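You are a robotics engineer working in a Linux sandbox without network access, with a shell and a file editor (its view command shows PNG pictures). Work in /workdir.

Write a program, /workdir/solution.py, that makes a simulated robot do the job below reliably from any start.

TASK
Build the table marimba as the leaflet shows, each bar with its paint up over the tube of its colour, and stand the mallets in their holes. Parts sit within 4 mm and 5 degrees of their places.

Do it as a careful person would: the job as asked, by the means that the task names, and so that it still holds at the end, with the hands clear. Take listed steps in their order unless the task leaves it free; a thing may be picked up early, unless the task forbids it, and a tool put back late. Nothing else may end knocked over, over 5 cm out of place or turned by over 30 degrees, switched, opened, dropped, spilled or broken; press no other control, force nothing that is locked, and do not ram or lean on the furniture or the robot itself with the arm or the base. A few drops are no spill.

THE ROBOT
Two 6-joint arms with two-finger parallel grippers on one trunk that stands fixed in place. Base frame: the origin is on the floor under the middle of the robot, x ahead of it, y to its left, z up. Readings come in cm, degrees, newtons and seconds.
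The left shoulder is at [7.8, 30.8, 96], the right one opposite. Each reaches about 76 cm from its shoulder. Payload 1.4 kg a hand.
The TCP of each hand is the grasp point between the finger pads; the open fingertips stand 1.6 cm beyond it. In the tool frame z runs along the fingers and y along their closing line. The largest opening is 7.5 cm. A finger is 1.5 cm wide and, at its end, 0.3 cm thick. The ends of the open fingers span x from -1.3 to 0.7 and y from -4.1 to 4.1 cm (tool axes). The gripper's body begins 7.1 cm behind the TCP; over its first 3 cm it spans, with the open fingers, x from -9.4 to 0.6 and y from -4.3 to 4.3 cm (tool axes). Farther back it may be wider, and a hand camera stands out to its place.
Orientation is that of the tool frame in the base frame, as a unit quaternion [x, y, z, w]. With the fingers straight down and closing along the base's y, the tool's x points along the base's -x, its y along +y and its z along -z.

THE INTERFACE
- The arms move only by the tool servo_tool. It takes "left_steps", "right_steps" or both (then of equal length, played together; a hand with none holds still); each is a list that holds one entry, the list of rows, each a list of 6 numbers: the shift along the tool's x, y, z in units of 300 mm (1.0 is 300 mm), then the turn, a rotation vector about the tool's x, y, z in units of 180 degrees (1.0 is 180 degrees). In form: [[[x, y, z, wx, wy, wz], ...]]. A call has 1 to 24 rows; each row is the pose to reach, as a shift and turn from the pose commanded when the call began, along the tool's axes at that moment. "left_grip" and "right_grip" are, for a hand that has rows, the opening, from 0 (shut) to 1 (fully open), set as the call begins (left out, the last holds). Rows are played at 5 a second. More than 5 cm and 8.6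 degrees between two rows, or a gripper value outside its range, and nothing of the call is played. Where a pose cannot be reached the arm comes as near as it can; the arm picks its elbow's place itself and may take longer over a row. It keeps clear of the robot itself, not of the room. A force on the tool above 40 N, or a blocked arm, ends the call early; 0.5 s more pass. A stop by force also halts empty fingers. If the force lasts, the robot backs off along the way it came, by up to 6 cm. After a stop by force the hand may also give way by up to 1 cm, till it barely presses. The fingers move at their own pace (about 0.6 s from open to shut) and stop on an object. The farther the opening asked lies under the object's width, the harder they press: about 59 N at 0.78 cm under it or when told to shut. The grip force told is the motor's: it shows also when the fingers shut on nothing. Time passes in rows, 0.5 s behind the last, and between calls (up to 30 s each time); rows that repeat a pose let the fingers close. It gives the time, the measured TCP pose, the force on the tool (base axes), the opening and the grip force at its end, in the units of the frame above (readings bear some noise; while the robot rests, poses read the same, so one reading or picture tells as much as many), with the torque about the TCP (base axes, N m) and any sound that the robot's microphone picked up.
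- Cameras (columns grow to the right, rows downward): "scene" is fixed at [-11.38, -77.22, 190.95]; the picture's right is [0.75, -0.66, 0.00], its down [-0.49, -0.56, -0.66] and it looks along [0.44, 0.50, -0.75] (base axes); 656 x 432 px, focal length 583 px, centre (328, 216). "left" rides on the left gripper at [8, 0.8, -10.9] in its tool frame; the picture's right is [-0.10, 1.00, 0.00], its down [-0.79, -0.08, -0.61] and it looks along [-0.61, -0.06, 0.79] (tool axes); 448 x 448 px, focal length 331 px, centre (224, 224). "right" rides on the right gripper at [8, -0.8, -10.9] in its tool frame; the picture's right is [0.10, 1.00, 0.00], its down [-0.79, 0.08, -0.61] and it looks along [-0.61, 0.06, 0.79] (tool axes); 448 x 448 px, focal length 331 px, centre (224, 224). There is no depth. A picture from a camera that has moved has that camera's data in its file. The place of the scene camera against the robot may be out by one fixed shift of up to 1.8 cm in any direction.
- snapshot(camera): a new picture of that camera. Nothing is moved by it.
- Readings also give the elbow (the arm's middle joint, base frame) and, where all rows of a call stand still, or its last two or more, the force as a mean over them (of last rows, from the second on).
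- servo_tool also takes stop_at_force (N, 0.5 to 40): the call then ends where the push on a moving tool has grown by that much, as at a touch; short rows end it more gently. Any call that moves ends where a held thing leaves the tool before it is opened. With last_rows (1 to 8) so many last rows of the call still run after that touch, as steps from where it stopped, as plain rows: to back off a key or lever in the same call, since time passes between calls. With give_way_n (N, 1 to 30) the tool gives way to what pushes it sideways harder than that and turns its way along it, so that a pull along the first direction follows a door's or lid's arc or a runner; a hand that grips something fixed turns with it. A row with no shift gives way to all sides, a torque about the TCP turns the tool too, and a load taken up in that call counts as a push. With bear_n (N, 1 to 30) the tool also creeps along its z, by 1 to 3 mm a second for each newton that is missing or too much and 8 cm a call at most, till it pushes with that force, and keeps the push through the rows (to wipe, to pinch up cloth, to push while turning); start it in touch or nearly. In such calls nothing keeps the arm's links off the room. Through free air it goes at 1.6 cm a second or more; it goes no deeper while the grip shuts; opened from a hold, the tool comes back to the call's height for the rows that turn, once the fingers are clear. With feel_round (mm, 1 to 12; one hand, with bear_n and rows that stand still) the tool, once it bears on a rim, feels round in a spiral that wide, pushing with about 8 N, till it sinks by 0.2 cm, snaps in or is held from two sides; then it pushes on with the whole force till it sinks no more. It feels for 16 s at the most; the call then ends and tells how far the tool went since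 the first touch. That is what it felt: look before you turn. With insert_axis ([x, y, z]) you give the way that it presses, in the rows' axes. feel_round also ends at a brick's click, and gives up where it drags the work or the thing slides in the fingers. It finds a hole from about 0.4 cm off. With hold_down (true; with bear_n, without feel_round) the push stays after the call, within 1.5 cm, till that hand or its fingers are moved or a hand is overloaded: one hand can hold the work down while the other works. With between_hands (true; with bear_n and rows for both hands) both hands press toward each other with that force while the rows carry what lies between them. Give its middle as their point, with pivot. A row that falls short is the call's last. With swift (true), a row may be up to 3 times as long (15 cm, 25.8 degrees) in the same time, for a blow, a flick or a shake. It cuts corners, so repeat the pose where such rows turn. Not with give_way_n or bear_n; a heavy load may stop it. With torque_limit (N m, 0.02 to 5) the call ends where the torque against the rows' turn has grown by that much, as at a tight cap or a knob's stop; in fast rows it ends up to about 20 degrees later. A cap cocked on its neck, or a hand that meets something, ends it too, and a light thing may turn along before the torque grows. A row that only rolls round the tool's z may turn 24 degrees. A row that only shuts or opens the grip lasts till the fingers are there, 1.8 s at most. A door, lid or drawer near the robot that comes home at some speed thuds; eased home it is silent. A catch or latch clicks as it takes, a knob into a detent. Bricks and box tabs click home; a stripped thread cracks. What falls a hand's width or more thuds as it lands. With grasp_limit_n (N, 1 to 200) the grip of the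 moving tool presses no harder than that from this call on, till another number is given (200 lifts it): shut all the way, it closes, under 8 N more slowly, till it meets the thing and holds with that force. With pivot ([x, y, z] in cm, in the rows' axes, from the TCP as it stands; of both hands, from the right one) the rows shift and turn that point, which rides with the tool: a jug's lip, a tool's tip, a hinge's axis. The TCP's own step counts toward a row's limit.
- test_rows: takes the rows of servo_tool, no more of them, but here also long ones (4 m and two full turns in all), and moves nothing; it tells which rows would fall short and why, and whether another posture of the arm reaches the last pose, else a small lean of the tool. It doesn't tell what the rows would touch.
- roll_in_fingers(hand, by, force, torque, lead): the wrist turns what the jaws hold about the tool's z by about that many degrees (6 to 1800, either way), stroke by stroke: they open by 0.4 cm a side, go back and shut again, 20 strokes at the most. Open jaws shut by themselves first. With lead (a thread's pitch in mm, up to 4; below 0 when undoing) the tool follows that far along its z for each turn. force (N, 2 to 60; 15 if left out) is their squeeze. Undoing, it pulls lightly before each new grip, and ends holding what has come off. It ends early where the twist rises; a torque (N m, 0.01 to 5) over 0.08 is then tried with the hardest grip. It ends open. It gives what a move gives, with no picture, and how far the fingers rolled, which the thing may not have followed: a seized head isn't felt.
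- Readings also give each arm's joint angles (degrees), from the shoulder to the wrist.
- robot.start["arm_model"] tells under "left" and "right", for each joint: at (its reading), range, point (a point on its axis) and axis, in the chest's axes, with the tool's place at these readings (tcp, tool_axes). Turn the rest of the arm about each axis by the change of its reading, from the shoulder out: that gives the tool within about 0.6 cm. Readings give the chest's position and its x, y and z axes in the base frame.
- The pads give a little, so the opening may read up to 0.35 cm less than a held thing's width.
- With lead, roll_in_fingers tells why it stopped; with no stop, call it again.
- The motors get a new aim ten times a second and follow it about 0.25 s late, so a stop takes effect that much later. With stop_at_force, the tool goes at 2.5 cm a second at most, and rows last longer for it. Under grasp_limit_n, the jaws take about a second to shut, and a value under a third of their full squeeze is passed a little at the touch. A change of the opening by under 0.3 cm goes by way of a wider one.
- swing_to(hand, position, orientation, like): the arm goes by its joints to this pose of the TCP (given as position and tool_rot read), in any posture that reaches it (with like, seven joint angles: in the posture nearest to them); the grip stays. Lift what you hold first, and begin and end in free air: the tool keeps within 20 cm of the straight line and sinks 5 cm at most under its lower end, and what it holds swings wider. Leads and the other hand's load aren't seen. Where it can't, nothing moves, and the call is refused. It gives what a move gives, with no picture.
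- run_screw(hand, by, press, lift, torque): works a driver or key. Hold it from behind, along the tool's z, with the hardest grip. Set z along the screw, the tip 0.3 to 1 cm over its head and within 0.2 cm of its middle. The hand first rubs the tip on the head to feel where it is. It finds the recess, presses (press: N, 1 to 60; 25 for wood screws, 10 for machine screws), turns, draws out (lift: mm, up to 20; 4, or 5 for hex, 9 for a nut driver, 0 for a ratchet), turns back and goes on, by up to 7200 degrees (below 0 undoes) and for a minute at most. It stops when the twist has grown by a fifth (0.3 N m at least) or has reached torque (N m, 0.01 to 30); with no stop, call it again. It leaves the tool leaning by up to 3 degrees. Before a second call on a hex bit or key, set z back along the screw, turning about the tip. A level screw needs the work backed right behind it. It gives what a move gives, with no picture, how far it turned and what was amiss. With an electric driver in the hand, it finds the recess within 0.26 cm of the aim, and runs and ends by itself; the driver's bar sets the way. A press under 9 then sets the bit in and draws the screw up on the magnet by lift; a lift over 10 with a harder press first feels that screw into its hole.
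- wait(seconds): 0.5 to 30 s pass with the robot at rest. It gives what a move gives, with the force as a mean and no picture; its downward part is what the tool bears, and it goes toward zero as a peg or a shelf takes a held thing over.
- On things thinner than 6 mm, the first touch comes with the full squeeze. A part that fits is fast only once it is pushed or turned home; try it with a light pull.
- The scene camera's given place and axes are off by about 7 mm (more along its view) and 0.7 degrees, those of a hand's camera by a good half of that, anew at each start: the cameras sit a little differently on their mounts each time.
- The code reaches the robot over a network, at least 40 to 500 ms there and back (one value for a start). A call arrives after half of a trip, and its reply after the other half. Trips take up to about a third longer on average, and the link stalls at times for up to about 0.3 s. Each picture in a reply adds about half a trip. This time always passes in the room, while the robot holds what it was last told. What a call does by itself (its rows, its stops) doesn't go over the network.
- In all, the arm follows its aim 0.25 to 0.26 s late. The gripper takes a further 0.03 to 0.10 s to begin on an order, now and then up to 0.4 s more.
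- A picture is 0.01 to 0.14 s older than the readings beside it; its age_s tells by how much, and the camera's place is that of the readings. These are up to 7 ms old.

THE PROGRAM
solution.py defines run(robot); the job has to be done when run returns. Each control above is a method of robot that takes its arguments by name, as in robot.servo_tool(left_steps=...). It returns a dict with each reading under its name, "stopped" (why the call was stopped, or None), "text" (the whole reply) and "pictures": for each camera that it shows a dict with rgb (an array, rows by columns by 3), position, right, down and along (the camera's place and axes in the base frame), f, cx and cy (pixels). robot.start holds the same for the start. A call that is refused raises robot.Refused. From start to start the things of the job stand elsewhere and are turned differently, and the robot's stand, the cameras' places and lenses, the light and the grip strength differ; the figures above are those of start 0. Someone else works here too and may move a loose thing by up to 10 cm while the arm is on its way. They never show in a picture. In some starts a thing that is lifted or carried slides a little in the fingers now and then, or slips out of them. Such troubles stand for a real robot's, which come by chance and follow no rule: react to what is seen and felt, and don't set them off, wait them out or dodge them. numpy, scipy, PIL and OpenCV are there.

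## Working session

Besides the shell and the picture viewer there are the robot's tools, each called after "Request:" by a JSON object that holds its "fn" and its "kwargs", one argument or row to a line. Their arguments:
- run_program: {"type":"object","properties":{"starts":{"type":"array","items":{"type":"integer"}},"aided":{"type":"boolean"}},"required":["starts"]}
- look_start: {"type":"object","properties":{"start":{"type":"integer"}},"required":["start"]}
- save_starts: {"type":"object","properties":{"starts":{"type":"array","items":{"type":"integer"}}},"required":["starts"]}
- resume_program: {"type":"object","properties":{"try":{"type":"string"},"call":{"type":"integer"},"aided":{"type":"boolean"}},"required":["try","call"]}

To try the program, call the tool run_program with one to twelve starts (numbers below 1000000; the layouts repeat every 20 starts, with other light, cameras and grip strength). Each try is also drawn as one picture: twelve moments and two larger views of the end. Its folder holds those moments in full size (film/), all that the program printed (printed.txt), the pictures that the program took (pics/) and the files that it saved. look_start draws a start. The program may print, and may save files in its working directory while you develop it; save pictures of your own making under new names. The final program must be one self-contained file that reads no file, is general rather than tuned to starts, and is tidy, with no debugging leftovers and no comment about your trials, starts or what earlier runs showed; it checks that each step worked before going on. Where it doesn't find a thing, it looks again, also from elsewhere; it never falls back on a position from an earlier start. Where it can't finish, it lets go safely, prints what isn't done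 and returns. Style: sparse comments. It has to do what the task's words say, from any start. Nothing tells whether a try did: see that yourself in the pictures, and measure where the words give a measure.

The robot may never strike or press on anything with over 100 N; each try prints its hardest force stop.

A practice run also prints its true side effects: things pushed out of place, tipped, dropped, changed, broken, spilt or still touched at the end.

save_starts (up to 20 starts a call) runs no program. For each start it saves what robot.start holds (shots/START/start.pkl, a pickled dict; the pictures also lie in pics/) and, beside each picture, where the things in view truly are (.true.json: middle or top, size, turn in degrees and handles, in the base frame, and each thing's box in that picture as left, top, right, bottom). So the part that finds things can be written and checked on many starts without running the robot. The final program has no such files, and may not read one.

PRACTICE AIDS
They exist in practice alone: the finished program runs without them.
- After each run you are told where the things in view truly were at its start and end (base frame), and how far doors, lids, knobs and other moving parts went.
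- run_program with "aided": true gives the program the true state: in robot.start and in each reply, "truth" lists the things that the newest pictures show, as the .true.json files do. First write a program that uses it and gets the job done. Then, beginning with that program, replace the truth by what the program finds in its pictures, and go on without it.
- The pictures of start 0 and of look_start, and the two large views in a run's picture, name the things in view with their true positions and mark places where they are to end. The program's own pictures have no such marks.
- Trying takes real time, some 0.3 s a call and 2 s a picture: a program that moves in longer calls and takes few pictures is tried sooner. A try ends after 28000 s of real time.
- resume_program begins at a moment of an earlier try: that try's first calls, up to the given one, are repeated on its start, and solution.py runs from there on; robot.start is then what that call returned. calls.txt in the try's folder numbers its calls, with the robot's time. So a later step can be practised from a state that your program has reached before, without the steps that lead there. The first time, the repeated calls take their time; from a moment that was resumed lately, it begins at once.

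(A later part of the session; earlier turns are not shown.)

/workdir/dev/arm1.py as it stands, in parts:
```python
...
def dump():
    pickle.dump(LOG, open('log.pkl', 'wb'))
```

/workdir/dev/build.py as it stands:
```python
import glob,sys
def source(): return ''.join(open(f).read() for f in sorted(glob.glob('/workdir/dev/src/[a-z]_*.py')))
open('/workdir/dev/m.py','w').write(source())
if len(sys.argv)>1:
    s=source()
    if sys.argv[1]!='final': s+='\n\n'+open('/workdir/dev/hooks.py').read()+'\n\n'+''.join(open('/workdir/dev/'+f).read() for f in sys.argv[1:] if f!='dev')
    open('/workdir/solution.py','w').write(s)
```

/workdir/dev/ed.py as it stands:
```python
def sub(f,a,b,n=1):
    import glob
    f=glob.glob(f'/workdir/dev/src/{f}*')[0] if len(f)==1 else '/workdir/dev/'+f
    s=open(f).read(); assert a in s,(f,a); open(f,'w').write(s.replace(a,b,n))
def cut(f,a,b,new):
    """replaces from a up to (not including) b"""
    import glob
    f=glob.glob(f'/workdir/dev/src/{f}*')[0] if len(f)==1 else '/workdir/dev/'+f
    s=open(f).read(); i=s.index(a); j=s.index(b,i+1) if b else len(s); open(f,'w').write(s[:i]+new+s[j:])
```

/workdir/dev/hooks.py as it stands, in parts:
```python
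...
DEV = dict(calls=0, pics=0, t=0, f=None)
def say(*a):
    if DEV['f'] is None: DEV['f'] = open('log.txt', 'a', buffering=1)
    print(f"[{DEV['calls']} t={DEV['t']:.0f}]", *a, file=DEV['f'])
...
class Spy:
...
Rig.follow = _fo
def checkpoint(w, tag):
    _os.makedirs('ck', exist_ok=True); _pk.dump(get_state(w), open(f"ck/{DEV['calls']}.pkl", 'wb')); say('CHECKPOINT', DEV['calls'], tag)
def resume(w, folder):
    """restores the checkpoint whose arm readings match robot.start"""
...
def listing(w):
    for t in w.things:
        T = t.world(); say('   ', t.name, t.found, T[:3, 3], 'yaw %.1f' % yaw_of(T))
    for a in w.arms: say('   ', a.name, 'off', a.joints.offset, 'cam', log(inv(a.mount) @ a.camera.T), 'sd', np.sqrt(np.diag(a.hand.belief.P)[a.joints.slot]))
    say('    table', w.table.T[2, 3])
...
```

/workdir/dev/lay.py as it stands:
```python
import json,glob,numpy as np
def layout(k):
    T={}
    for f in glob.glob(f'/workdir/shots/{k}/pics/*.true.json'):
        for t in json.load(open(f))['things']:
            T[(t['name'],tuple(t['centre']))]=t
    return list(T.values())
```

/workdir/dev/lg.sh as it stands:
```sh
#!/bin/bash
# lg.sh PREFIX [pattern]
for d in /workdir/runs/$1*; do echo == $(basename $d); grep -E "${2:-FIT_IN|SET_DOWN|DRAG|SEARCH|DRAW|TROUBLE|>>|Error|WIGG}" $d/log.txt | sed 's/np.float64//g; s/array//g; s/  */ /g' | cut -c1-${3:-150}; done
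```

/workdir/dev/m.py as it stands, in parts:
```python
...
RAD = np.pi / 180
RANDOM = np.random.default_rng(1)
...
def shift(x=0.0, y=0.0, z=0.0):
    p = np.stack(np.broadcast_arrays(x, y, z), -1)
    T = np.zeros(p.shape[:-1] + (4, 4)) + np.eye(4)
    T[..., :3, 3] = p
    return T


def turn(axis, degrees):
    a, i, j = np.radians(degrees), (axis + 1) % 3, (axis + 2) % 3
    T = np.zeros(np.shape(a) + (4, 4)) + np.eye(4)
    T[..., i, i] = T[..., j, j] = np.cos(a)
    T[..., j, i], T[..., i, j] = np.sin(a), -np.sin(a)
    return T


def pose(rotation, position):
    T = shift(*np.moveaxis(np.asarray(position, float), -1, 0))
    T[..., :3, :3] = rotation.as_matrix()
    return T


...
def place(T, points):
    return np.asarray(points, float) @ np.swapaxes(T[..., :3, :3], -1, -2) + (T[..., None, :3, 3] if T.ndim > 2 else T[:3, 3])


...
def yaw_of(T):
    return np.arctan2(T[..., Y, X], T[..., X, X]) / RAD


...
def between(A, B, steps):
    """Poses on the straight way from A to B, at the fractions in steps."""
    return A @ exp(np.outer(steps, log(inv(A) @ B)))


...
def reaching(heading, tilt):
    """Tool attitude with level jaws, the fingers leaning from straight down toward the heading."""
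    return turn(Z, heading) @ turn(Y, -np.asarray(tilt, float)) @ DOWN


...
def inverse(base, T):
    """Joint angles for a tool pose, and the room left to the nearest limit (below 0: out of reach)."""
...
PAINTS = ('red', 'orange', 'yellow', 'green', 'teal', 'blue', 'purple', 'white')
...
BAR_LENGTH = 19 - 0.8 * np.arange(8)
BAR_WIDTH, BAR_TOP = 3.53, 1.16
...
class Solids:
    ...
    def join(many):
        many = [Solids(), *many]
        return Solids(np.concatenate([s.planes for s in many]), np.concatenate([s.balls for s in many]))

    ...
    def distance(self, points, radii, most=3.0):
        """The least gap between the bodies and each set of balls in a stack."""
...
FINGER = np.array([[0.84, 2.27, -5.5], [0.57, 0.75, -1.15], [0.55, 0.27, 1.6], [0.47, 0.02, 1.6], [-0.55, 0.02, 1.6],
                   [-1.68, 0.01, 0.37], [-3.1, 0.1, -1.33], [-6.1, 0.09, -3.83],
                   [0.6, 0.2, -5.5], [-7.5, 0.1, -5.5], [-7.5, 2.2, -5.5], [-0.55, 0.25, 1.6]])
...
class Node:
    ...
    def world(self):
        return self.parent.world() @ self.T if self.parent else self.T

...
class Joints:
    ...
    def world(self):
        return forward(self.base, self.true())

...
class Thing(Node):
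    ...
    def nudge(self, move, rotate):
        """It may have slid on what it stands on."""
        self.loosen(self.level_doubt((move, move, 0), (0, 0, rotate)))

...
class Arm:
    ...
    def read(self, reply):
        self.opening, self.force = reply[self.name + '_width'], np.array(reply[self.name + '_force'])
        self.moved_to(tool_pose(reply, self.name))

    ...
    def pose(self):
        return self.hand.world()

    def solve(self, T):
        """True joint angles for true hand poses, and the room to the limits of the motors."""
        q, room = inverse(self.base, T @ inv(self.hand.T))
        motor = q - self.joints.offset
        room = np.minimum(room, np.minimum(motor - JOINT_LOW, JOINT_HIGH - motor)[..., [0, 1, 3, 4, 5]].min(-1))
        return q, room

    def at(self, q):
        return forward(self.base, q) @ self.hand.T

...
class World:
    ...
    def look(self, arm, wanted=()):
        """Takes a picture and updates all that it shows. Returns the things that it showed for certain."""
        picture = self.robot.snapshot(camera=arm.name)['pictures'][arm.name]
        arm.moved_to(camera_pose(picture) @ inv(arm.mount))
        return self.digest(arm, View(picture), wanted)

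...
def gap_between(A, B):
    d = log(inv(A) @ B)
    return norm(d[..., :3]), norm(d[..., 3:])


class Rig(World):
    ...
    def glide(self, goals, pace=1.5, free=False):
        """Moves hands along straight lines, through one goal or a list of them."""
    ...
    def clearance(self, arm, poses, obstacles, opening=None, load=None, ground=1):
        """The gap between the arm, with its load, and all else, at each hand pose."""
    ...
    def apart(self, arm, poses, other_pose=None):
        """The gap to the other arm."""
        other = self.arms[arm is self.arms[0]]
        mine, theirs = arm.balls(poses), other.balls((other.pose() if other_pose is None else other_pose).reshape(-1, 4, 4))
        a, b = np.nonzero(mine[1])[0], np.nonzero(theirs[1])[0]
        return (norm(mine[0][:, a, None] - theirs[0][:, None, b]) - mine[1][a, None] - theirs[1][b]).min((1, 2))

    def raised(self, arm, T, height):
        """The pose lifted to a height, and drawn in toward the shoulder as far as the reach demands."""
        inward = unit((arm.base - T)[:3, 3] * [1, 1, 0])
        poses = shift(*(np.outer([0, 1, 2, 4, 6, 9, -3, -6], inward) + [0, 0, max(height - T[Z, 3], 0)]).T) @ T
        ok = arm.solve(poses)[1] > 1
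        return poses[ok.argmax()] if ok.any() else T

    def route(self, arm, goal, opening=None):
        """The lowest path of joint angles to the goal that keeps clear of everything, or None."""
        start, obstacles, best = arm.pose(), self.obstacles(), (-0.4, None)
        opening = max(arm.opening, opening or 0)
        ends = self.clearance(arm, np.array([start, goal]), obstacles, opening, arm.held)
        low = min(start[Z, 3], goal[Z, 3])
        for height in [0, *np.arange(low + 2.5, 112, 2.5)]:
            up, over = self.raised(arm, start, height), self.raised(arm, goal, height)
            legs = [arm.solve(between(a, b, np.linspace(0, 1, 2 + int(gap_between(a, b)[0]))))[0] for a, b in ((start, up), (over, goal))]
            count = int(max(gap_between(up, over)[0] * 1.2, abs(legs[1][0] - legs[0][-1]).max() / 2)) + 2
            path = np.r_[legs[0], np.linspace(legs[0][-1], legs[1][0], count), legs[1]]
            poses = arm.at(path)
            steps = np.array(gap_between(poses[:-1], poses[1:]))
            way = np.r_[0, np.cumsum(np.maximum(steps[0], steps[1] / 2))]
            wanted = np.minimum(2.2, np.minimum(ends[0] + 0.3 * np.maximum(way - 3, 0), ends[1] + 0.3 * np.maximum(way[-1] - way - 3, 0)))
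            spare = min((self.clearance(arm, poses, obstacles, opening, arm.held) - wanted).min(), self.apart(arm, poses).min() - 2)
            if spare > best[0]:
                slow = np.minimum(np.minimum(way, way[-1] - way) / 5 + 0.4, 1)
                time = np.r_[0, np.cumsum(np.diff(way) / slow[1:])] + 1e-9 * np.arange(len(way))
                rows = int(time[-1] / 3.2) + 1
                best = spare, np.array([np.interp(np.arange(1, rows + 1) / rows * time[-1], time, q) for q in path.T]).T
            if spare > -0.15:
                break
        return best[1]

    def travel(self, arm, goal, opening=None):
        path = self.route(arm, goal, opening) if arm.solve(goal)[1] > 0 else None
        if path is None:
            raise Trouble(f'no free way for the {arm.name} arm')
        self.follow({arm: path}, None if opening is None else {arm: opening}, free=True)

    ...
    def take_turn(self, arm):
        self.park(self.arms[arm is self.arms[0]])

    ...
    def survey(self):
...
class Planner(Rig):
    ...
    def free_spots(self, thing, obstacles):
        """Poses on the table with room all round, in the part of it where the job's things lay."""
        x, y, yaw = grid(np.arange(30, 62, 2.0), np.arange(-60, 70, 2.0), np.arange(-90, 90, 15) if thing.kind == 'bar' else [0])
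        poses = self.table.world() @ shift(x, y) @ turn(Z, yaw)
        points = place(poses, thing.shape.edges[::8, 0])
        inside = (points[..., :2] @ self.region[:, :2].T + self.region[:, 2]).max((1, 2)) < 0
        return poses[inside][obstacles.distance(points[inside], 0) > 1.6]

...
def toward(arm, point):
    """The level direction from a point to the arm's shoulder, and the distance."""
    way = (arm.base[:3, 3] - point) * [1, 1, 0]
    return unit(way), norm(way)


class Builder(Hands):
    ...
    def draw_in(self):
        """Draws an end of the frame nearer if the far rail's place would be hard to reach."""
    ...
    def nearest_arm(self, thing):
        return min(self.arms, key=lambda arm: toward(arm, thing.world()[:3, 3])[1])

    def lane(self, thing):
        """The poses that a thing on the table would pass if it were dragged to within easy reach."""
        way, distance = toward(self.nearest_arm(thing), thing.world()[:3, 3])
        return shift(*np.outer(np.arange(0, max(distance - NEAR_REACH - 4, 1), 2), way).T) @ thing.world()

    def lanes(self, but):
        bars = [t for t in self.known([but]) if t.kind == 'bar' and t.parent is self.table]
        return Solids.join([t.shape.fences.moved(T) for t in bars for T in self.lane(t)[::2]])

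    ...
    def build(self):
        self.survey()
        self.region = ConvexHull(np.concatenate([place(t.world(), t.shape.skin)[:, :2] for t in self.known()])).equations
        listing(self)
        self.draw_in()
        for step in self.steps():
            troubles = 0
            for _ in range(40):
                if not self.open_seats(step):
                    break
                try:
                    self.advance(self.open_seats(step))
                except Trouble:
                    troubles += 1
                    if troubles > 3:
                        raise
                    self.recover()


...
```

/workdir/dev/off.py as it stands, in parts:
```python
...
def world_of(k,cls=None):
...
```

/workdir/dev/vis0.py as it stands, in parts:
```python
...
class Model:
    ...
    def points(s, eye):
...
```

```bash
cd /workdir/dev && cat > e_.py <<'E'
from ed import *
cut('g','    def route(self','    def travel(','''    def ways(self, arm, start, goal):
        """Paths of joint angles to try: over ever higher tops, then by way of random postures."""
        def straight(a, b):
            return arm.solve(between(a, b, np.linspace(0, 1, 2 + int(gap_between(a, b)[0]))))[0]

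        def joined(up, over, *vias):
            first, last = straight(start, up), straight(over, goal)
            keys = [first[-1], *vias, last[0]]
            return np.concatenate([first, *[np.linspace(a, b, int(abs(b - a) @ [1, 1, 0.7, 0.4, 0.3, 0.2]) + 2)
                                            for a, b in zip(keys, keys[1:])], last])

        for height in [0, *np.arange(min(start[Z, 3], goal[Z, 3]) + 2.5, 106, 2.5)]:
            yield joined(self.raised(arm, start, height), self.raised(arm, goal, height))
        for _ in range(400):
            ends = np.array([shift(z=RANDOM.uniform(0, 7)) @ T @ shift(z=-RANDOM.uniform(0, 6)) for T in (start, goal)])
            q, room = arm.solve(ends)
            via = q[0] + (q[1] - q[0]) * RANDOM.uniform(0, 1, 6) + RANDOM.uniform(-1, 1, 6) * [8, 20, 25, 20, 10, 10] - [0, 20, -5, 0, 0, 0]
            top = arm.at(via)
            if min(room.min(), arm.solve(top)[1]) > 1 and 25 < top[X, 3] < ends[:, X, 3].max() + 2 and top[Z, 3] < 112:
                yield joined(*ends, via)

    def route(self, arm, goal, opening=None):
        """The first path of joint angles to the goal that keeps clear of everything, or None."""
        start, obstacles, best = arm.pose(), self.obstacles(), (-0.8, None)
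        opening = max(arm.opening, opening or 0)
        ends = self.clearance(arm, np.array([start, goal]), obstacles, opening, arm.held)
        for path in self.ways(arm, start, goal):
            poses = arm.at(path)
            steps = np.array(gap_between(poses[:-1], poses[1:]))
            way = np.r_[0, np.cumsum(np.maximum(steps[0], steps[1] / 2))]
            wanted = np.minimum(2.2, np.minimum(ends[0] + 0.3 * np.maximum(way - 3, 0), ends[1] + 0.3 * np.maximum(way[-1] - way - 3, 0)))
            spare = min((self.clearance(arm, poses, obstacles, opening, arm.held) - wanted).min(), self.apart(arm, poses).min() - 2)
            if spare > best[0]:
                slow = np.minimum(np.minimum(way, way[-1] - way) / 5 + 0.4, 1)
                time = np.r_[0, np.cumsum(np.diff(way) / slow[1:])] + 1e-9 * np.arange(len(way))
                rows = int(time[-1] / 3.2) + 1
                best = spare, np.array([np.interp(np.arange(1, rows + 1) / rows * time[-1], time, q) for q in path.T]).T
            if spare > -0.15:
                break
        return best[1]

''')
sub('h','''        return poses[inside][obstacles.distance(points[inside], 0) > 1.6]''','''        room = np.min([obstacles.distance(points[inside] + [0, 0, up], 0) for up in (0, 4, 8)], 0)
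        return poses[inside][room > 1.6]''')
sub('i','for T in self.lane(t)[::2]])','for T in self.lane(t)[::-2]])')
sub('i','''        listing(self)
        self.draw_in()
        for step in self.steps():''','''        listing(self)
        self.draw_in()
        self.work()

    def work(self):
        for step in self.steps():''')
sub('hooks.py','def checkpoint(','''_play = Rig.play
def _pp(w, moves, grips=None):
    rec = {a.name: dict(q0=a.joints.q.copy(), c0=inverse(a.base, a.command)[0], c=inverse(a.base, m)[0], held=a.held and a.held.name, sag=a.sag, call=DEV['calls']) for a, m in moves.items()}
    ok = _play(w, moves, grips)
    for a in moves: rec[a.name].update(q1=a.joints.q.copy(), ok=ok, F=a.force, grip=bool(grips))
    if not DEV.get('offline'): _pk.dump(rec, open('moves.pkl', 'ab'))
    return ok
Rig.play = _pp
def checkpoint(''')
E
python e_.py; python build.py; cat > x_res.py <<'E'
def run(robot):
    import glob
    spy = Spy(robot); spy.start = dict(robot.wait(seconds=0.5))
    w = Builder(spy); resume(w, '/workdir/runs/FOLDER'); listing(w)
    try: w.work()
    except Exception: say(_tb.format_exc()); print(_tb.format_exc()[-200:])
E
cat > res.sh <<'E'
#!/bin/bash
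sed "s/FOLDER/$1/" x_res.py > x_now.py; python build.py x_now.py
E
chmod +x res.sh; sed -i 's/^    obstacles=w.obs.*/    t0=time.time(); p=w.route(a,goal); print(time.time()-t0, None if p is None else a.at(p)[::3,:3,3].tolist().__repr__()[:0] or a.at(p)[::3,:3,3].round().tolist()); continue\n&/' r1.py; python r1.py; grep CHECK ../runs/016_start*/log.txt | tail -22 | cut -c9-70 | grep -E "t=(39|40|44|47)"; sed -n '343,346p' ../runs/016_start0/calls.txt
```

```text
016_start0 173 yellow bar [48.87 31.09 77.52] [48.91 29.76 75.99] 74.14163667066867
goal [62.95  5.16 92.51] (array([-25.56,  54.66,  32.  ,  49.18,  10.29,  11.28]), np.float64(9.991526803776907)) start (array([  12.68,   53.41,   65.17,   73.12,  -43.97, -105.23]), np.float64(12.770727237461514))
0.47931361198425293 [[49.0, 32.0, 80.0], [50.0, 35.0, 87.0], [53.0, 36.0, 95.0], [55.0, 36.0, 105.0], [57.0, 32.0, 104.0], [58.0, 27.0, 102.0], [59.0, 21.0, 101.0], [59.0, 14.0, 99.0], [59.0, 6.0, 98.0], [63.0, 5.0, 93.0]]
016_start8 157 purple bar [37.41 38.64 78.02] [39.93 37.99 76.27] 74.17436853849124
goal [41.74 31.31 77.71] (array([  5.17,  25.44, 110.79,  23.46, -14.08, -32.91]), np.float64(49.20686016674797)) start (array([ 18.42,  19.65, 118.96,  20.79, -12.96, -30.71]), np.float64(41.04065589027884))
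1.737550973892212 [[37.0, 39.0, 80.0], [34.0, 35.0, 85.0], [33.0, 30.0, 86.0], [40.0, 31.0, 81.0]]
016_start0/log.txt:[343 t=394] CHECKPOINT 343 advance
016_start8/log.txt:[294 t=407] CHECKPOINT 294 advance
016_start8/log.txt:[319 t=446] CHECKPOINT 319 advance
016_start8/log.txt:[337 t=475] CHECKPOINT 337 advance
343 394.2 s snapshot
344 398.1 s servo_tool
345 403.7 s servo_tool
346 403.8 s snapshot
```

```bash
cd /workdir/dev && ./res.sh '016_*'
```

```text
(no output)
```

Request:
{"fn": "resume_program", "kwargs": {
  "try": "016_start8",
  "call": 319
}}

```text
start 8: the program ran to its end; ended at 2079 s after 888 calls; force stops 0; side effects: none; picture: runs/017_start8/film.png
truly, at the start (base frame, cm): marimba frame middle [57.8, 11.9, 80.5], turned -92.0 degrees; pin rail middle [41.1, 14.2, 76.2], turned -90.0 degrees; marimba mallet middle [33.8, 24.9, 76.6], turned 10.0 degrees; pin rail middle [44.9, 14.7, 76.2], turned -91.0 degrees; marimba mallet middle [34.1, 1.4, 76.6], turned 8.0 degrees; red-rimmed bamboo tube middle [39.7, 52.4, 78.2], turned -91.0 degrees; red-tipped marimba bar middle [59.2, 50.8, 74.9], turned 0.0 degrees; orange-rimmed bamboo tube middle [36.3, 38.6, 77.8], turned -77.0 degrees; orange-tipped marimba bar middle [76.4, -19.7, 74.9], turned 0.0 degrees; yellow-rimmed bamboo tube middle [37.1, -23.4, 77.4], turned -84.0 degrees; yellow-tipped marimba bar middle [46.3, 50.5, 74.9], turned 5.0 degrees; green-rimmed bamboo tube middle [38.4, 63.1, 77.2], turned -119.0 degrees; green-tipped marimba bar middle [67.0, 52.4, 74.9], turned -12.0 degrees; teal-rimmed bamboo tube middle [34.1, -11.8, 76.9], turned -91.0 degrees; teal-tipped marimba bar middle [45.7, -20.2, 74.9], turned 8.0 degrees; blue-rimmed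 bamboo tube middle [34.7, 46.2, 76.6], turned -109.0 degrees
truly, at the end (base frame, cm): marimba frame middle [57.8, 11.9, 80.5], turned -92.0 degrees; pin rail middle [62.2, 11.7, 87.4], turned -95.0 degrees; marimba mallet middle [57.1, -8.2, 90.9], turned 164.0 degrees; pin rail middle [53.3, 12.0, 87.4], turned -90.0 degrees; marimba mallet middle [58.6, 31.8, 90.9], turned 13.0 degrees; red-rimmed bamboo tube middle [58.4, 27.3, 81.3], turned -82.0 degrees; red-tipped marimba bar middle [57.7, 49.5, 74.9], turned 9.0 degrees; orange-rimmed bamboo tube middle [58.3, 22.9, 81.7], turned -107.0 degrees; orange-tipped marimba bar middle [76.4, -19.7, 74.9], turned 0.0 degrees; yellow-rimmed bamboo tube middle [58.1, 18.5, 82.1], turned -91.0 degrees; yellow-tipped marimba bar middle [58.1, 18.5, 88.0], turned -93.0 degrees; green-rimmed bamboo tube middle [57.8, 14.1, 82.3], turned -177.0 degrees; green-tipped marimba bar middle [67.0, 52.4, 74.9], turned -12.0 degrees; teal-rimmed bamboo tube middle [57.6, 9.7, 82.6], turned -83.0 degrees; teal-tipped marimba bar middle [57.6, 9.7, 88.0], turned 87.0 degrees; blue-rimmed bamboo tube middle [57.5, 5.3, 82.9], turned 172.0 degrees
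```

```bash
cd /workdir/dev; ./lg.sh 017 "RESUM|FIT_IN|SET_DOWN|DRAG|stroke|SEARCH|DRAW|TROUBLE|>>|Error|WIGG" 170
```

```text
== 017_start8
[319 t=0] RESUMED ((0.4364686794680236), '/workdir/runs/016_start8/ck/319.pkl')
[319 t=0] SET_DOWN purple bar at [51.89 45.66 74.14] yaw -84 left score 0.86 tilt 20 hold [0. 0. 1.89] goal [42. 28. 74.15] yaw -45
[337 t=480] DRAG red bar at [58.07 51.77 74.13] yaw -89
[337 t=480] stroke 0.9997898670789735 [-11.33 -6.38 0. ] (([29.05, 62.51, 48.52, 34.08, -0.01, 0.17]), (22.781133347916054))
[344 t=499] SEARCH red bar
[346 t=502] DRAG red bar at [57.96 51.69 74.17] yaw -89
[346 t=502] stroke 0.999865418112354 [-11.33 -6.38 0. ] (([29.29, 62.55, 49.03, 33.49, 0.06, 0.1 ]), (23.250820485998673))
[353 t=518] SEARCH red bar
[355 t=520] DRAG red bar at [57.85 51.65 74.17] yaw -89
[355 t=520] stroke 0.9998560687666902 [-11.32 -6.39 0. ] (([29.31, 62.22, 49.67, 33.19, 0.11, 0.06]), (23.857444480865837))
[362 t=536] SEARCH red bar
[364 t=539] DRAG red bar at [57.81 51.64 74.17] yaw -89
[364 t=539] stroke 0.9998331870449004 [-11.32 -6.39 0. ] (([29.32, 62.09, 49.9 , 33.07, 0.1 , 0.09]), (24.07514374000133))
[371 t=555] SEARCH red bar
[373 t=558] DRAG red bar at [57.72 51.6 74.18] yaw -88
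[373 t=558] stroke 0.9997773938775107 [-11.32 -6.4 0. ] (([29.32, 61.65, 50.7 , 32.71, 0.17, 0.1 ]), (24.839671776946375))
[380 t=574] SEARCH red bar
[382 t=576] DRAG red bar at [57.69 51.57 74.18] yaw -88
[382 t=576] stroke 0.9997696859426886 [-11.32 -6.4 0. ] (([29.3 , 61.43, 51.13, 32.49, 0.14, 0.13]), (25.254935871462827))
[389 t=592] SEARCH red bar
[391 t=594] DRAG red bar at [57.63 51.55 74.18] yaw -88
[391 t=594] stroke 0.9997403581611987 [-11.31 -6.4 0. ] (([29.34, 61.29, 51.43, 32.35, 0.15, 0.17]), (25.542373374785008))
[398 t=611] SEARCH red bar
[400 t=613] DRAG red bar at [57.68 51.59 74.18] yaw -88
[400 t=613] stroke 0.9997649748269299 [-11.31 -6.4 0. ] (([29.32, 61.45, 51.07, 32.56, 0.14, 0.13]), (25.193274477617322))
[407 t=630] SEARCH red bar
[409 t=632] DRAG red bar at [57.66 51.59 74.18] yaw -88
[409 t=632] stroke 0.9997954438586749 [-11.31 -6.4 0. ] (([29.35, 61.28, 51.34, 32.44, 0.12, 0.11]), (25.45823348316823))
[416 t=649] SEARCH red bar
[418 t=652] DRAG red bar at [57.67 51.6 74.18] yaw -88
[418 t=652] stroke 0.9997090159794333 [-11.31 -6.4 0. ] (([29.3 , 61.29, 51.32, 32.45, 0.19, 0.15]), (25.440120706775744))
[425 t=668] SEARCH red bar
[427 t=670] DRAG red bar at [57.56 51.54 74.18] yaw -87
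[427 t=670] stroke 0.9996479072659381 [-11.31 -6.41 0. ] (([29.31, 61. , 51.94, 32.16, 0.23, 0.19]), (26.047765130419407))
[434 t=686] SEARCH red bar
[436 t=689] DRAG red bar at [57.49 51.47 74.18] yaw -87
[436 t=689] stroke 0.9997450800842963 [-11.31 -6.41 0. ] (([29.36, 60.55, 52.78, 31.72, 0.15, 0.15]), (26.886840688760962))
[443 t=704] SEARCH red bar
[445 t=707] DRAG red bar at [57.45 51.45 74.17] yaw -87
[445 t=707] stroke 0.9996775358725564 [-11.31 -6.41 0. ] (([29.31, 60.34, 53.25, 31.49, 0.16, 0.2 ]), (27.35830648259377))
[452 t=722] SEARCH red bar
[454 t=725] DRAG red bar at [57.42 51.45 74.17] yaw -87
[454 t=725] stroke 0.9997309394530386 [-11.31 -6.42 0. ] (([29.35, 60.28, 53.4 , 31.4 , 0.12, 0.18]), (27.50749936947578))
[461 t=740] SEARCH red bar
[463 t=743] DRAG red bar at [57.35 51.39 74.17] yaw -86
[463 t=743] stroke 0.9996822729129884 [-11.31 -6.42 0. ] (([29.36, 59.94, 54.06, 31.06, 0.2 , 0.17]), (28.17960048848562))
[470 t=759] SEARCH red bar
[472 t=761] DRAG red bar at [57.27 51.34 74.17] yaw -86
[472 t=761] stroke 0.9996775726772393 [-11.3 -6.42 0. ] (([29.38, 59.57, 54.84, 30.64, 0.19, 0.18]), (28.975724785751567))
[479 t=777] SEARCH red bar
[481 t=780] DRAG red bar at [57.27 51.36 74.17] yaw -86
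[481 t=780] stroke 0.9997171778916051 [-11.3 -6.42 0. ] (([29.41, 59.61, 54.81, 30.61, 0.18, 0.15]), (28.95350973866215))
[488 t=796] SEARCH red bar
[490 t=798] DRAG red bar at [57.11 51.35 74.17] yaw -86
[490 t=798] stroke 0.9996033122383929 [-11.29 -6.44 0. ] (([29.37, 59.29, 55.26, 30.49, 0.25, 0.2 ]), (29.415844238081128))
[497 t=814] SEARCH red bar
[499 t=817] DRAG red bar at [57.17 51.28 74.16] yaw -85
[499 t=817] stroke 0.9996737091500413 [-11.3 -6.43 0. ] (([29.39, 59.1 , 55.69, 30.22, 0.19, 0.18]), (29.86829844937308))
[506 t=833] SEARCH red bar
[508 t=835] DRAG red bar at [57.09 51.2 74.16] yaw -85
[508 t=835] stroke 0.9996866619377999 [-11.3 -6.42 0. ] (([29.39, 58.66, 56.58, 29.77, 0.19, 0.18]), (30.814029015434414))
[515 t=851] SEARCH red bar
[517 t=854] DRAG red bar at [57.03 51.17 74.16] yaw -85
[517 t=854] stroke 0.9996907901024316 [-11.3 -6.43 0. ] (([29.36, 58.59, 56.7 , 29.81, 0.14, 0.2 ]), (30.937135757092733))
[524 t=869] SEARCH red bar
[526 t=872] DRAG red bar at [57.03 51.11 74.16] yaw -85
[526 t=872] stroke 0.9996627061525125 [-11.3 -6.42 0. ] (([29.36, 58.43, 57.08, 29.55, 0.19, 0.21]), (31.34476944143472))
[533 t=887] SEARCH red bar
[535 t=890] DRAG red bar at [57. 51.11 74.16] yaw -84
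[535 t=890] stroke 0.9996969062140866 [-11.3 -6.42 0. ] (([29.38, 58.25, 57.44, 29.37, 0.17, 0.17]), (31.728820674363902))
[542 t=906] SEARCH red bar
[544 t=908] DRAG red bar at [56.97 51.1 74.15] yaw -84
[544 t=908] stroke 0.9996636250047126 [-11.3 -6.43 0. ] (([29.38, 58.24, 57.43, 29.38, 0.15, 0.23]), (31.726377748952217))
[551 t=924] SEARCH red bar
[553 t=926] DRAG red bar at [56.88 51.02 74.15] yaw -84
[553 t=926] stroke 0.9997534614165554 [-11.3 -6.43 0. ] (([29.4 , 57.73, 58.45, 28.87, 0.08, 0.18]), (32.83289069028012))
[560 t=942] SEARCH red bar
[562 t=944] DRAG red bar at [56.81 50.99 74.15] yaw -84
[562 t=944] stroke 0.9996620855196553 [-11.3 -6.43 0. ] (([29.4 , 57.6 , 58.73, 28.73, 0.19, 0.2 ]), (33.14650408100526))
[569 t=960] SEARCH red bar
[571 t=962] DRAG red bar at [56.76 50.96 74.15] yaw -83
[571 t=962] stroke 0.9997052672824246 [-11.3 -6.43 0. ] (([29.4 , 57.38, 59.15, 28.56, 0.16, 0.16]), (33.6078449016944))
[578 t=978] SEARCH red bar
[580 t=980] DRAG red bar at [56.72 50.92 74.15] yaw -83
[580 t=980] stroke 0.9997307644444905 [-11.3 -6.43 0. ] (([29.43, 57.2 , 59.51, 28.36, 0.13, 0.16]), (34.0142573099007))
[587 t=996] SEARCH red bar
[589 t=998] DRAG red bar at [56.71 50.89 74.14] yaw -83
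[589 t=998] stroke 0.9996749026574578 [-11.3 -6.43 0. ] (([29.39, 57.06, 59.78, 28.2 , 0.16, 0.21]), (34.31756859302656))
[596 t=1014] SEARCH red bar
[598 t=1016] DRAG red bar at [56.63 50.87 74.14] yaw -83
[598 t=1016] stroke 0.9997513394483901 [-11.29 -6.44 0. ] (([29.43, 56.89, 59.99, 28.21, 0.14, 0.11]), (34.545481419258905))
[605 t=1032] SEARCH red bar
[607 t=1034] DRAG red bar at [56.59 50.78 74.14] yaw -82
[607 t=1034] stroke 0.9996745121910444 [-11.3 -6.43 0. ] (([29.39, 56.47, 60.9 , 27.7 , 0.17, 0.19]), (35.58190534370645))
[614 t=1050] SEARCH red bar
[616 t=1052] DRAG red bar at [56.52 50.78 74.14] yaw -82
[616 t=1052] stroke 0.9997951422964891 [-11.29 -6.44 0. ] (([29.45, 56.47, 60.9 , 27.79, 0.08, 0.11]), (35.57656925002661))
[623 t=1067] SEARCH red bar
[625 t=1070] DRAG red bar at [56.39 50.72 74.14] yaw -82
[625 t=1070] stroke 0.9996271245623468 [-11.29 -6.45 0. ] (([29.37, 56. , 61.71, 27.37, 0.21, 0.18]), (36.5113651071092))
[632 t=1085] SEARCH red bar
[634 t=1088] DRAG red bar at [56.42 50.68 74.13] yaw -81
[634 t=1088] stroke 0.9997878822704283 [-11.29 -6.44 0. ] (([29.48, 55.88, 62.06, 27.11, 0.09, 0.13]), (36.915086518130984))
[641 t=1104] SEARCH red bar
[643 t=1106] DRAG red bar at [56.31 50.66 74.13] yaw -81
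[643 t=1106] stroke 0.999630429823132 [-11.29 -6.45 0. ] (([29.41, 55.78, 62.2 , 27.1 , 0.24, 0.16]), (37.07202695618687))
[650 t=1122] SEARCH red bar
[652 t=1124] DRAG red bar at [56.27 50.65 74.13] yaw -81
[652 t=1124] stroke 0.9996277738339433 [-11.29 -6.45 0. ] (([29.44, 55.55, 62.65, 26.83, 0.24, 0.16]), (37.599874925968955))
[659 t=1140] SEARCH red bar
[661 t=1143] DRAG red bar at [56.25 50.62 74.13] yaw -81
[661 t=1143] stroke 0.9995957275962091 [-11.29 -6.45 0. ] (([29.39, 55.4 , 62.98, 26.67, 0.19, 0.24]), (37.992555180973575))
[668 t=1158] SEARCH red bar
[670 t=1161] DRAG red bar at [56.22 50.63 74.13] yaw -81
[670 t=1161] stroke 0.9996900708330269 [-11.28 -6.45 0. ] (([29.46, 55.44, 62.91, 26.71, 0.19, 0.13]), (37.90889655105687))
[677 t=1176] SEARCH red bar
[679 t=1179] DRAG red bar at [56.22 50.59 74.13] yaw -81
[679 t=1179] stroke 0.9997188007629303 [-11.29 -6.45 0. ] (([29.43, 55.33, 63.1 , 26.63, 0.17, 0.11]), (38.1325539020278))
[686 t=1195] SEARCH red bar
[688 t=1198] FIT_IN purple bar at [41.59 28.15 74.15] left score 0.99 tilt 40 hold [0. 0. 1.78] goal [56.9 1.88 87.15] yaw -1
[713 t=1234] WIGGLE [ 0.44 -0.27 0.25 0.44 -0.23 0.13] [([ 1.3, -0.4, 0.3])]
[723 t=1247] WIGGLE [ 0.51 -0.25 0.26 0.51 -0.2 0.12] [([ 0. , -0.9, 1. ])]
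[735 t=1260] FIT_IN teal bar at [ 45.8 -19.54 74.15] left score 0.91 tilt 40 hold [-2.5 0. 1.78] goal [57.04 10.64 87.17] yaw -1
[761 t=1295] DRAG white bar at [ 52.59 -20.79 74.14] yaw -90
[761 t=1295] stroke 0.9995939444678791 [-4.82 -0.47 0. ] (([ 5.13, 37.95, 96.58, 10.46, 0.23, 0.31]), (63.420303994666085))
[769 t=1314] SEARCH white bar
[771 t=1316] DRAG white bar at [ 52.77 -20.84 74.14] yaw -89
[771 t=1316] stroke 0.999895720449905 [-5.04 -0.48 0. ] (([ 5.36, 38.52, 95.74, 10.84, -0.03, 0.12]), (64.26308082001627))
[778 t=1330] SEARCH white bar
[780 t=1332] DRAG white bar at [ 52.87 -20.83 74.13] yaw -88
[780 t=1332] stroke 0.9998098239401167 [-5.19 -0.49 0. ] (([ 5.3 , 38.77, 95.25, 11.14, 0.05, 0.21]), (64.74932335981627))
[787 t=1346] SEARCH white bar
[789 t=1348] DRAG white bar at [ 52.9 -20.8 74.13] yaw -88
[789 t=1348] stroke 0.9997749744114748 [-5.22 -0.5 0. ] (([ 5.29, 38.77, 95.18, 11.2 , 0.08, 0.22]), (64.82198750865832))
[796 t=1362] SEARCH white bar
[798 t=1365] DRAG white bar at [ 53.05 -20.76 74.12] yaw -88
[798 t=1365] stroke 0.9996525657438313 [-5.43 -0.52 0. ] (([ 5.26, 39.14, 94.47, 11.58, 0.16, 0.31]), (65.53082175415528))
[805 t=1379] SEARCH white bar
[807 t=1381] DRAG white bar at [ 53.11 -20.77 74.12] yaw -87
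[807 t=1381] stroke 0.999773135060164 [-5.51 -0.53 0. ] (([ 5.26, 39.2 , 94.38, 11.51, 0.05, 0.24]), (65.62112850963783))
[814 t=1395] SEARCH white bar
[816 t=1398] DRAG white bar at [ 53.14 -20.78 74.12] yaw 92
[816 t=1398] stroke 0.9996618492185181 [-6.69 -1.98 0. ] (([16.28, 41.51, 89.86, 13.8 , 0.18, 0.27]), (70.135129503198))
[823 t=1412] SEARCH white bar
[825 t=1414] DRAG white bar at [ 53.17 -20.74 74.12] yaw -88
[825 t=1414] stroke 0.999710785098628 [-5.55 -0.53 0. ] (([ 5.23, 39.35, 94.28, 11.45, 0.15, 0.23]), (65.71755211604587))
[832 t=1429] SEARCH white bar
[834 t=1431] DRAG white bar at [ 53.25 -20.75 74.11] yaw -88
[834 t=1431] stroke 0.9997089155457736 [-5.64 -0.54 0. ] (([ 5.21, 39.4 , 94.02, 11.67, 0.11, 0.27]), (65.97613248760456))
[841 t=1445] SEARCH white bar
[843 t=1447] DRAG white bar at [ 53.33 -20.78 74.11] yaw 93
[843 t=1447] stroke 0.9997788209879526 [-6.83 -2.02 0. ] (([16.24, 41.73, 89.56, 13.81, 0.05, 0.22]), (70.43817025918464))
[850 t=1462] SEARCH white bar
[852 t=1464] DRAG white bar at [ 53.3 -20.78 74.11] yaw -87
[852 t=1464] stroke 0.9997247126497046 [-5.72 -0.54 0. ] (([ 5.23, 39.61, 93.79, 11.69, 0.12, 0.25]), (66.2078350036875))
[859 t=1478] SEARCH white bar
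[861 t=1481] DRAG white bar at [ 53.35 -20.79 74.11] yaw -87
[861 t=1481] stroke 0.9996577284335195 [-5.76 -0.55 0. ] (([ 5.15, 39.64, 93.56, 11.93, 0.13, 0.32]), (66.44329605903894))
[868 t=1494] SEARCH white bar
[870 t=1497] DRAG white bar at [ 53.4 -20.8 74.11] yaw 93
[870 t=1497] stroke 0.9996363600119395 [-5.8 -0.55 0. ] (([ 5.11, 39.65, 93.52, 11.96, 0.16, 0.32]), (66.47744063070027))
[877 t=1511] SEARCH white bar
[879 t=1513] DRAG white bar at [ 53.44 -20.79 74.1 ] yaw -87
[879 t=1513] stroke 0.9996827789375099 [-5.86 -0.55 0. ] (([ 5.17, 39.78, 93.33, 12.01, 0.16, 0.26]), (66.665380887667))
[886 t=1528] SEARCH white bar
[888 t=1530] DRAG white bar at [ 53.48 -20.78 74.1 ] yaw -87
[888 t=1530] stroke 0.9996318903670499 [-5.92 -0.56 0. ] (([ 5.18, 39.83, 93.19, 12.11, 0.21, 0.29]), (66.81480241687545))
[895 t=1544] SEARCH white bar
[897 t=1547] DRAG white bar at [ 53.52 -20.8 74.1 ] yaw -87
[897 t=1547] stroke 0.9995876811365375 [-5.95 -0.56 0. ] (([ 5.08, 39.94, 92.98, 12.22, 0.25, 0.3 ]), (67.0200838709101))
[904 t=1561] SEARCH white bar
[906 t=1563] DRAG white bar at [ 53.58 -20.82 74.1 ] yaw -87
[906 t=1563] stroke 0.9996230601827655 [-6.02 -0.56 0. ] (([ 5.08, 40.07, 92.79, 12.26, 0.23, 0.27]), (67.21023148392753))
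[913 t=1577] SEARCH white bar
[915 t=1580] DRAG white bar at [ 53.6 -20.84 74.1 ] yaw -87
[915 t=1580] stroke 0.9996273554106435 [-6.04 -0.56 0. ] (([ 5.04, 40.02, 92.83, 12.24, 0.17, 0.32]), (67.17429469491998))
[922 t=1594] SEARCH white bar
[924 t=1596] DRAG white bar at [ 53.67 -20.83 74.1 ] yaw -87
[924 t=1596] stroke 0.9996465509812398 [-7.08 -2.07 0. ] (([16.02, 42.15, 88.71, 14.25, 0.14, 0.31]), (71.29197325041272))
[931 t=1611] SEARCH white bar
[933 t=1613] DRAG white bar at [ 53.74 -20.79 74.1 ] yaw -87
[933 t=1613] stroke 0.9996792927539371 [-6.18 -0.58 0. ] (([ 5.07, 40.34, 92.31, 12.42, 0.2 , 0.21]), (67.69031216481797))
[940 t=1628] SEARCH white bar
[942 t=1630] DRAG white bar at [ 53.82 -20.81 74.1 ] yaw 93
[942 t=1630] stroke 0.9996628612529829 [-7.23 -2.11 0. ] (([15.99, 42.47, 88.13, 14.51, 0.13, 0.29]), (71.86673162384992))
[949 t=1645] SEARCH white bar
[951 t=1648] DRAG white bar at [ 53.95 -20.78 74.1 ] yaw -87
[951 t=1648] stroke 0.9997448636765391 [-6.37 -0.6 0. ] (([ 5.06, 40.57, 91.95, 12.54, 0.1 , 0.2 ]), (68.05291266224286))
[958 t=1662] SEARCH white bar
[960 t=1664] DRAG white bar at [ 54.04 -20.75 74.09] yaw -87
[960 t=1664] stroke 0.9996083574052617 [-6.49 -0.61 0. ] (([ 5.11, 40.75, 91.43, 12.94, 0.25, 0.27]), (68.57231299239929))
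[967 t=1679] SEARCH white bar
[969 t=1681] DRAG white bar at [ 54.07 -20.75 74.09] yaw -87
[969 t=1681] stroke 0.9996623439436093 [-6.52 -0.62 0. ] (([ 5.08, 40.8 , 91.32, 12.95, 0.17, 0.25]), (68.67908575148458))
[976 t=1696] SEARCH white bar
[978 t=1698] DRAG white bar at [ 54.16 -20.77 74.09] yaw 94
[978 t=1698] stroke 0.9995717715146439 [-7.53 -2.19 0. ] (([15.93, 42.92, 87.18, 15.06, 0.22, 0.33]), (71.11080325000181))
[985 t=1714] SEARCH white bar
[987 t=1716] DRAG white bar at [ 54.2 -20.76 74.09] yaw -86
[987 t=1716] stroke 0.9996582682572824 [-6.68 -0.63 0. ] (([ 5.02, 41.09, 90.93, 13.02, 0.16, 0.26]), (69.06641129190098))
[994 t=1731] SEARCH white bar
[996 t=1734] DRAG white bar at [ 54.22 -20.78 74.09] yaw -86
[996 t=1734] stroke 0.9996265699221117 [-6.7 -0.63 0. ] (([ 5.02, 41.07, 90.81, 13.2 , 0.19, 0.29]), (69.18577779939869))
[1003 t=1748] SEARCH white bar
[1005 t=1750] DRAG white bar at [ 54.37 -20.76 74.09] yaw -86
[1005 t=1750] stroke 0.9996332951175959 [-6.91 -0.65 0. ] (([ 5.08, 41.42, 90.09, 13.59, 0.22, 0.26]), (69.90503840887585))
[1012 t=1765] SEARCH white bar
[1014 t=1767] DRAG white bar at [ 54.45 -20.75 74.09] yaw -85
[1014 t=1767] stroke 0.9996961975950547 [-7. -0.66 0. ] (([ 5.06, 41.59, 89.88, 13.57, 0.14, 0.23]), (70.1169072037666))
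[1021 t=1782] SEARCH white bar
[1023 t=1784] DRAG white bar at [ 54.45 -20.75 74.09] yaw -85
[1023 t=1784] stroke 0.999549846372283 [-7.01 -0.65 0. ] (([ 5.03, 41.59, 89.9 , 13.57, 0.25, 0.34]), (70.09680371452193))
[1030 t=1798] SEARCH white bar
[1032 t=1801] DRAG white bar at [ 54.56 -20.76 74.09] yaw -85
[1032 t=1801] stroke 0.9996709145390049 [-7.15 -0.67 0. ] (([ 5.05, 41.81, 89.46, 13.8 , 0.21, 0.21]), (70.54412536847464))
[1039 t=1815] SEARCH white bar
[1041 t=1817] DRAG white bar at [ 54.63 -20.75 74.09] yaw -84
[1041 t=1817] stroke 0.9996786154978953 [-7.26 -0.68 0. ] (([ 5.04, 41.98, 89.11, 13.95, 0.14, 0.26]), (70.88729126106129))
[1048 t=1832] SEARCH white bar
[1050 t=1834] DRAG white bar at [ 54.69 -20.73 74.09] yaw -84
[1050 t=1834] stroke 0.9995791769465311 [-7.34 -0.69 0. ] (([ 5.02, 42.08, 88.82, 14.19, 0.23, 0.31]), (71.1769602137449))
[1057 t=1848] SEARCH white bar
[1059 t=1851] DRAG white bar at [ 54.74 -20.74 74.09] yaw -84
[1059 t=1851] stroke 0.9996393932350305 [-7.4 -0.69 0. ] (([ 5.06, 42.2 , 88.64, 14.22, 0.22, 0.24]), (71.36104817405003))
[1066 t=1865] SEARCH white bar
[1068 t=1868] DRAG white bar at [ 54.79 -20.7 74.09] yaw -84
[1068 t=1868] stroke 0.9996044373097732 [-7.46 -0.7 0. ] (([ 5.05, 42.34, 88.41, 14.3 , 0.18, 0.33]), (71.58927158972372))
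[1075 t=1882] SEARCH white bar
[1077 t=1885] DRAG white bar at [ 54.88 -20.7 74.09] yaw -84
[1077 t=1885] stroke 0.9996892941297865 [-7.57 -0.71 0. ] (([ 5.07, 42.51, 88.13, 14.41, 0.16, 0.22]), (71.86792734462007))
[1084 t=1899] SEARCH white bar
[1086 t=1902] DRAG white bar at [ 54.88 -20.69 74.09] yaw -84
[1086 t=1902] stroke 0.9995873749690624 [-7.58 -0.71 0. ] (([ 5.05, 42.5 , 88.01, 14.55, 0.25, 0.28]), (71.99194868604437))
[1093 t=1916] SEARCH white bar
[1095 t=1918] DRAG white bar at [ 54.99 -20.7 74.09] yaw -83
[1095 t=1918] stroke 0.9996459832417337 [-7.71 -0.72 0. ] (([ 5.03, 42.71, 87.66, 14.7 , 0.17, 0.27]), (71.8637751915256))
[1102 t=1934] SEARCH white bar
[1104 t=1936] FIT_IN mallet at [33.61 1.99 76.41] left score 0.85 tilt 68 hold [-0.46 0. -1.31] goal [57.67 32.93 90.68] yaw -1
[1128 t=1974] WIGGLE [ 0.43 -0.14 -0.02] [([-0.1, -0.4, -1. ])]
[1138 t=1986] WIGGLE [ 0.03 -0.03 -0.88] [([ 1.3, -0.3, -0.4])]
[1142 t=1992] FIT_IN mallet at [32.84 25.45 76.43] left score 0.84 tilt 68 hold [-0.46 0. -1.31] goal [56.73 -7.04 90.71] yaw -31
[1166 t=2030] WIGGLE [-0.05 0. -0.14] [([-0.3, -0.9, 0.3])]
[1178 t=2044] WIGGLE [ 0.53 -0.09 0.11] [([ 1.8, -1.1, 0.7])]
[1186 t=2054] WIGGLE [-0.02 -0.01 -0.24] [([-0.9, -0.3, 1.2])]
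[1194 t=2064] WIGGLE [ 0.09 -0.08 -0.12] [([ 0.9, -1.1, -0.4])]
```

```bash
cd /workdir/dev && awk -F'[][ ]' '($2>=338 && $2<=346) || ($2>=772 && $2<=778)' ../runs/017_start8/log.txt | grep -E "mv|PIC"| sed 's/np.float64//g; s/array//g; s/  */ /g; s/\[ /[/g; s/ \]/]/g; s/last \[[^]]*\]//' | cut -c1-170; grep -E "PIC" ../runs/017_start8/log.txt | awk -F'[][ ]' '$2>=338 && $2<=344' | cut -c1-30
```

```text
[338 t=489] mv left n=21 to [57.68 58.7 79.91] err [0.23 0.46 0.12] dq [0.33 0.54 -1.08 -0.07 -0.2 -0.11]  F [0.4 -0.7 0.4] w 0.0 
[339 t=489] PIC 7 left at [58.02 58.92 80.08] corr [-0.02 -0.26 -0.05 0.03 0.07 -0.11] 0.1s +red bar 168 e0.93 c0.8/1.0/9 s1 | +green bar 158 e0.85 c0.8/1.0/10 s2
[340 t=491] mv left n=3 to [57.67 58.82 77.91] err [0.26 0.19 0.02] dq [0.04 0.62 -1.16 0.27 -0.04 -0.08]  F [-0.1 -0.5 0.6] w 0.0 
[341 t=491] PIC 8 left at [57.96 58.98 77.9] corr [-0.06 -0.02 -0. 0.05 0.03 -0.11] 0.1s +red bar 163 e0.92 c0.9/1.0/8 s1 | +green bar 141 e0.93 c0.5/1.0/9 s1
[342 t=493] mv left n=5 to [57.67 58.8 76.31] err [0.58 0.34 0.69] dq [0.03 -0. -1.11 -0.16 -0.05 0.06]  F [1.1 0. 2.8] w 0.0 
[343 t=498] mv left n=18 to [46.25 52.52 76.26] err [0.27 0.05 0.25] dq [-0.21 -0.18 -0.12 -0.3 0.23 -0.27]  F [1.1 1.4 -0.1] w 0.0 
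[344 t=499] mv left n=3 to [46.51 52.58 80.51] err [0.34 0.02 0.22] dq [-0.3 0.01 -0.35 -0.22 0.34 -0.02]  F [0. -0.4 -0.3] w 0.0 
[345 t=502] mv left n=7 to [47.62 46.88 86.98] err [-0.06 -0.17 -0.09] dq [-0.19 0.02 0.21 0.08 0.05 -0.02]  F [-2.8 -1. 0.3] w 0.0 
[346 t=502] PIC 9 left at [47.78 46.54 87.11] corr [-0.14 -0.18 -0.24 -0.01 -0.07 0.02] 0.1s +frame 77 e0.87 c0.5/0.5/1 s2 | ?+red bar 151 e0.95 c0.7/1.0/13 s1
[772 t=1321] mv right n=7 to [52.44 -25.68 79.84] err [0.1 -0.13 0.31] dq [-0.23 -0.34 -0.2 0.34 0.12 -0.23]  F [1.3 -0.5 -0.5] w 0.0 
[773 t=1321] PIC 159 right at [52.44 -25.97 80.26] corr [-0.01 -0.11 -0.14 -0.23 -0.11 0.02] 0.1s +frame 35 e1.00 c0.0/0.0/0 s0 | +white bar 214 e0.84 c1.0/1.0/14 s1 | +b
[774 t=1324] mv right n=3 to [52.37 -25.78 77.89] err [-0.13 -0.1 -0.13] dq [-0.14 0.07 0.13 0.06 0.16 0.2]  F [0.5 0.3 0.6] w 0.0 
[775 t=1324] PIC 160 right at [52.21 -25.88 77.77] corr [-0.02 -0.04 0.01 -0.14 -0.1 0.11] 0.1s +frame 35 e0.97 c0.0/0.0/0 s0 | +white bar 201 e0.91 c0.8/0.7/14 s1 | +blu
[776 t=1326] mv right n=4 to [52.34 -25.8 76.31] err [0.15 -0.05 0.62] dq [-0.08 -0.92 0.1 0.25 0.13 0.47]  F [-1.1 -0.5 2.6] w 0.0 
[777 t=1328] mv right n=7 to [47.3 -26.24 76.28] err [0.21 -0.01 0.37] dq [-0.01 -0.47 -0.17 0.2 -0.1 -0.12]  F [-0.1 -0.5 -0.8] w 0.0 
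[778 t=1330] mv right n=3 to [47.52 -26.23 80.63] err [0.28 0.11 0.45] dq [0.13 -0.29 -0.8 0.87 -0.12 -0.22]  F [0.4 0.4 -0.2] w 0.0 
[339 t=489] PIC 7 left at [58.
[341 t=491] PIC 8 left at [57.
```

```bash
cd /workdir/dev && cat > r2.py <<'E'
exec(open('/workdir/dev/off.py').read().split("if __name__=='__main__':\n    print")[0])
for k in range(20):
    w=world_of(k,Builder); o=[]
    for i in (0,3,5,1):
        b=w.bars[i]
        if not b.found: o.append('   --   '); continue
        a=w.nearest_arm(b); ends=place(b.world(),[[s*(BAR_LENGTH[i]/2-1.5),0,0] for s in (1,0,-1)]); r=[toward(a,e)[1] for e in ends]
        ang=(yaw_of(b.T)-np.degrees(np.arctan2(*(-toward(a,ends[1])[0])[1::-1]))+90)%180-90
        o.append(f'{PAINTS[i][:3]} {min(r):.0f}/{r[1]:.0f} a{abs(ang):.0f}')
    print(k,' | '.join(o))
E
python r2.py
cat > x_dr.py <<'E'
def run(robot):
    w = Builder(Spy(robot)); w.survey()
    bar = w.bars[4]; arm = w.arms[1]
    try:
      for depth, tilt, roll, op, pace in ((1.5, 35, 0, 0, .4), (3, 35, 0, 0, .4), (2, 35, 90, 0, .4), (2, 35, 0, 2.0, .4), (2, 10, 0, 0, .4), (2, 55, 0, 0, .4)):
        T0 = bar.world(); point = place(T0, [BAR_LENGTH[4] / 2 - 2, 0, BAR_TOP]); way = toward(arm, point)[0]; point = point - way * 0.8
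        P = reaching(np.arctan2(-way[Y], -way[X]) / RAD, tilt) @ turn(Z, roll)
        tips = place(P, np.r_[FINGER[2:5], FINGER[2:5] * [1, -1, 1]]); P = shift(*(point - tips[tips[:, Z].argmin()])) @ P
        w.take_turn(arm); w.travel(arm, shift(z=3) @ P, op); w.look(arm); w.glide({arm: shift(z=1) @ P}); w.look(arm)
        w.glide({arm: shift(z=-depth) @ P}, .4)
        for s in (1, 2):
            w.glide({arm: shift(*way * s) @ shift(z=-depth) @ P}, pace); bar.nudge(1, 8); w.look(arm)
            say('STROKE', depth, tilt, roll, op, s, 'end moved', place(bar.world(), [BAR_LENGTH[4] / 2 - 2, 0, 0]) - place(T0, [BAR_LENGTH[4] / 2 - 2, 0, 0]), 'hand', arm.pose()[:3, 3] - P[:3, 3], arm.force)
        w.glide({arm: shift(z=4) @ arm.pose()}); bar.nudge(1, 8); w.look(arm)
    except Exception: say(_tb.format_exc())
E
python build.py x_dr.py
```

```text
0 red 59/59 a86 | gre 65/66 a77 |    --    | ora 66/67 a74
1 red 57/57 a87 | gre 63/63 a85 |    --    | ora 67/69 a69
2 red 58/58 a88 | gre 67/69 a70 |    --    | ora 64/65 a78
3 red 57/57 a85 | gre 65/68 a54 |    --    | ora 66/69 a61
4 red 58/58 a85 | gre 69/70 a77 |    --    | ora 65/66 a79
5 red 59/60 a80 | gre 69/70 a85 |    --    | ora 66/66 a88
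6 red 58/58 a87 | gre 63/63 a88 |    --    | ora 65/66 a83
7 red 59/59 a84 | gre 70/72 a72 |    --    | ora 64/65 a77
8 red 55/57 a69 | gre 62/65 a58 |    --    | ora 70/71 a82
9 red 57/58 a82 | gre 65/65 a85 |    --    | ora 68/72 a61
10 red 58/60 a70 | gre 70/71 a82 | blu 57/58 a76 | ora 66/67 a83
11 red 57/58 a80 | gre 64/67 a65 |    --    | ora 64/66 a71
12 red 58/58 a84 | gre 67/67 a88 |    --    | ora 70/70 a85
13 red 58/58 a87 | gre 72/73 a80 |    --    | ora 65/65 a89
14 red 59/59 a84 | gre 72/72 a90 |    --    | ora 67/68 a83
15 red 57/58 a79 | gre 67/67 a90 |    --    | ora 65/68 a66
16 red 57/57 a87 | gre 65/66 a75 |    --    | ora 65/65 a88
17 red 57/59 a74 | gre 67/67 a85 |    --    | ora 66/67 a77
18 red 57/57 a88 | gre 67/67 a85 |    --    | ora 64/65 a78
19 red 59/59 a89 | gre 70/71 a72 |    --    | ora 67/67 a89
```

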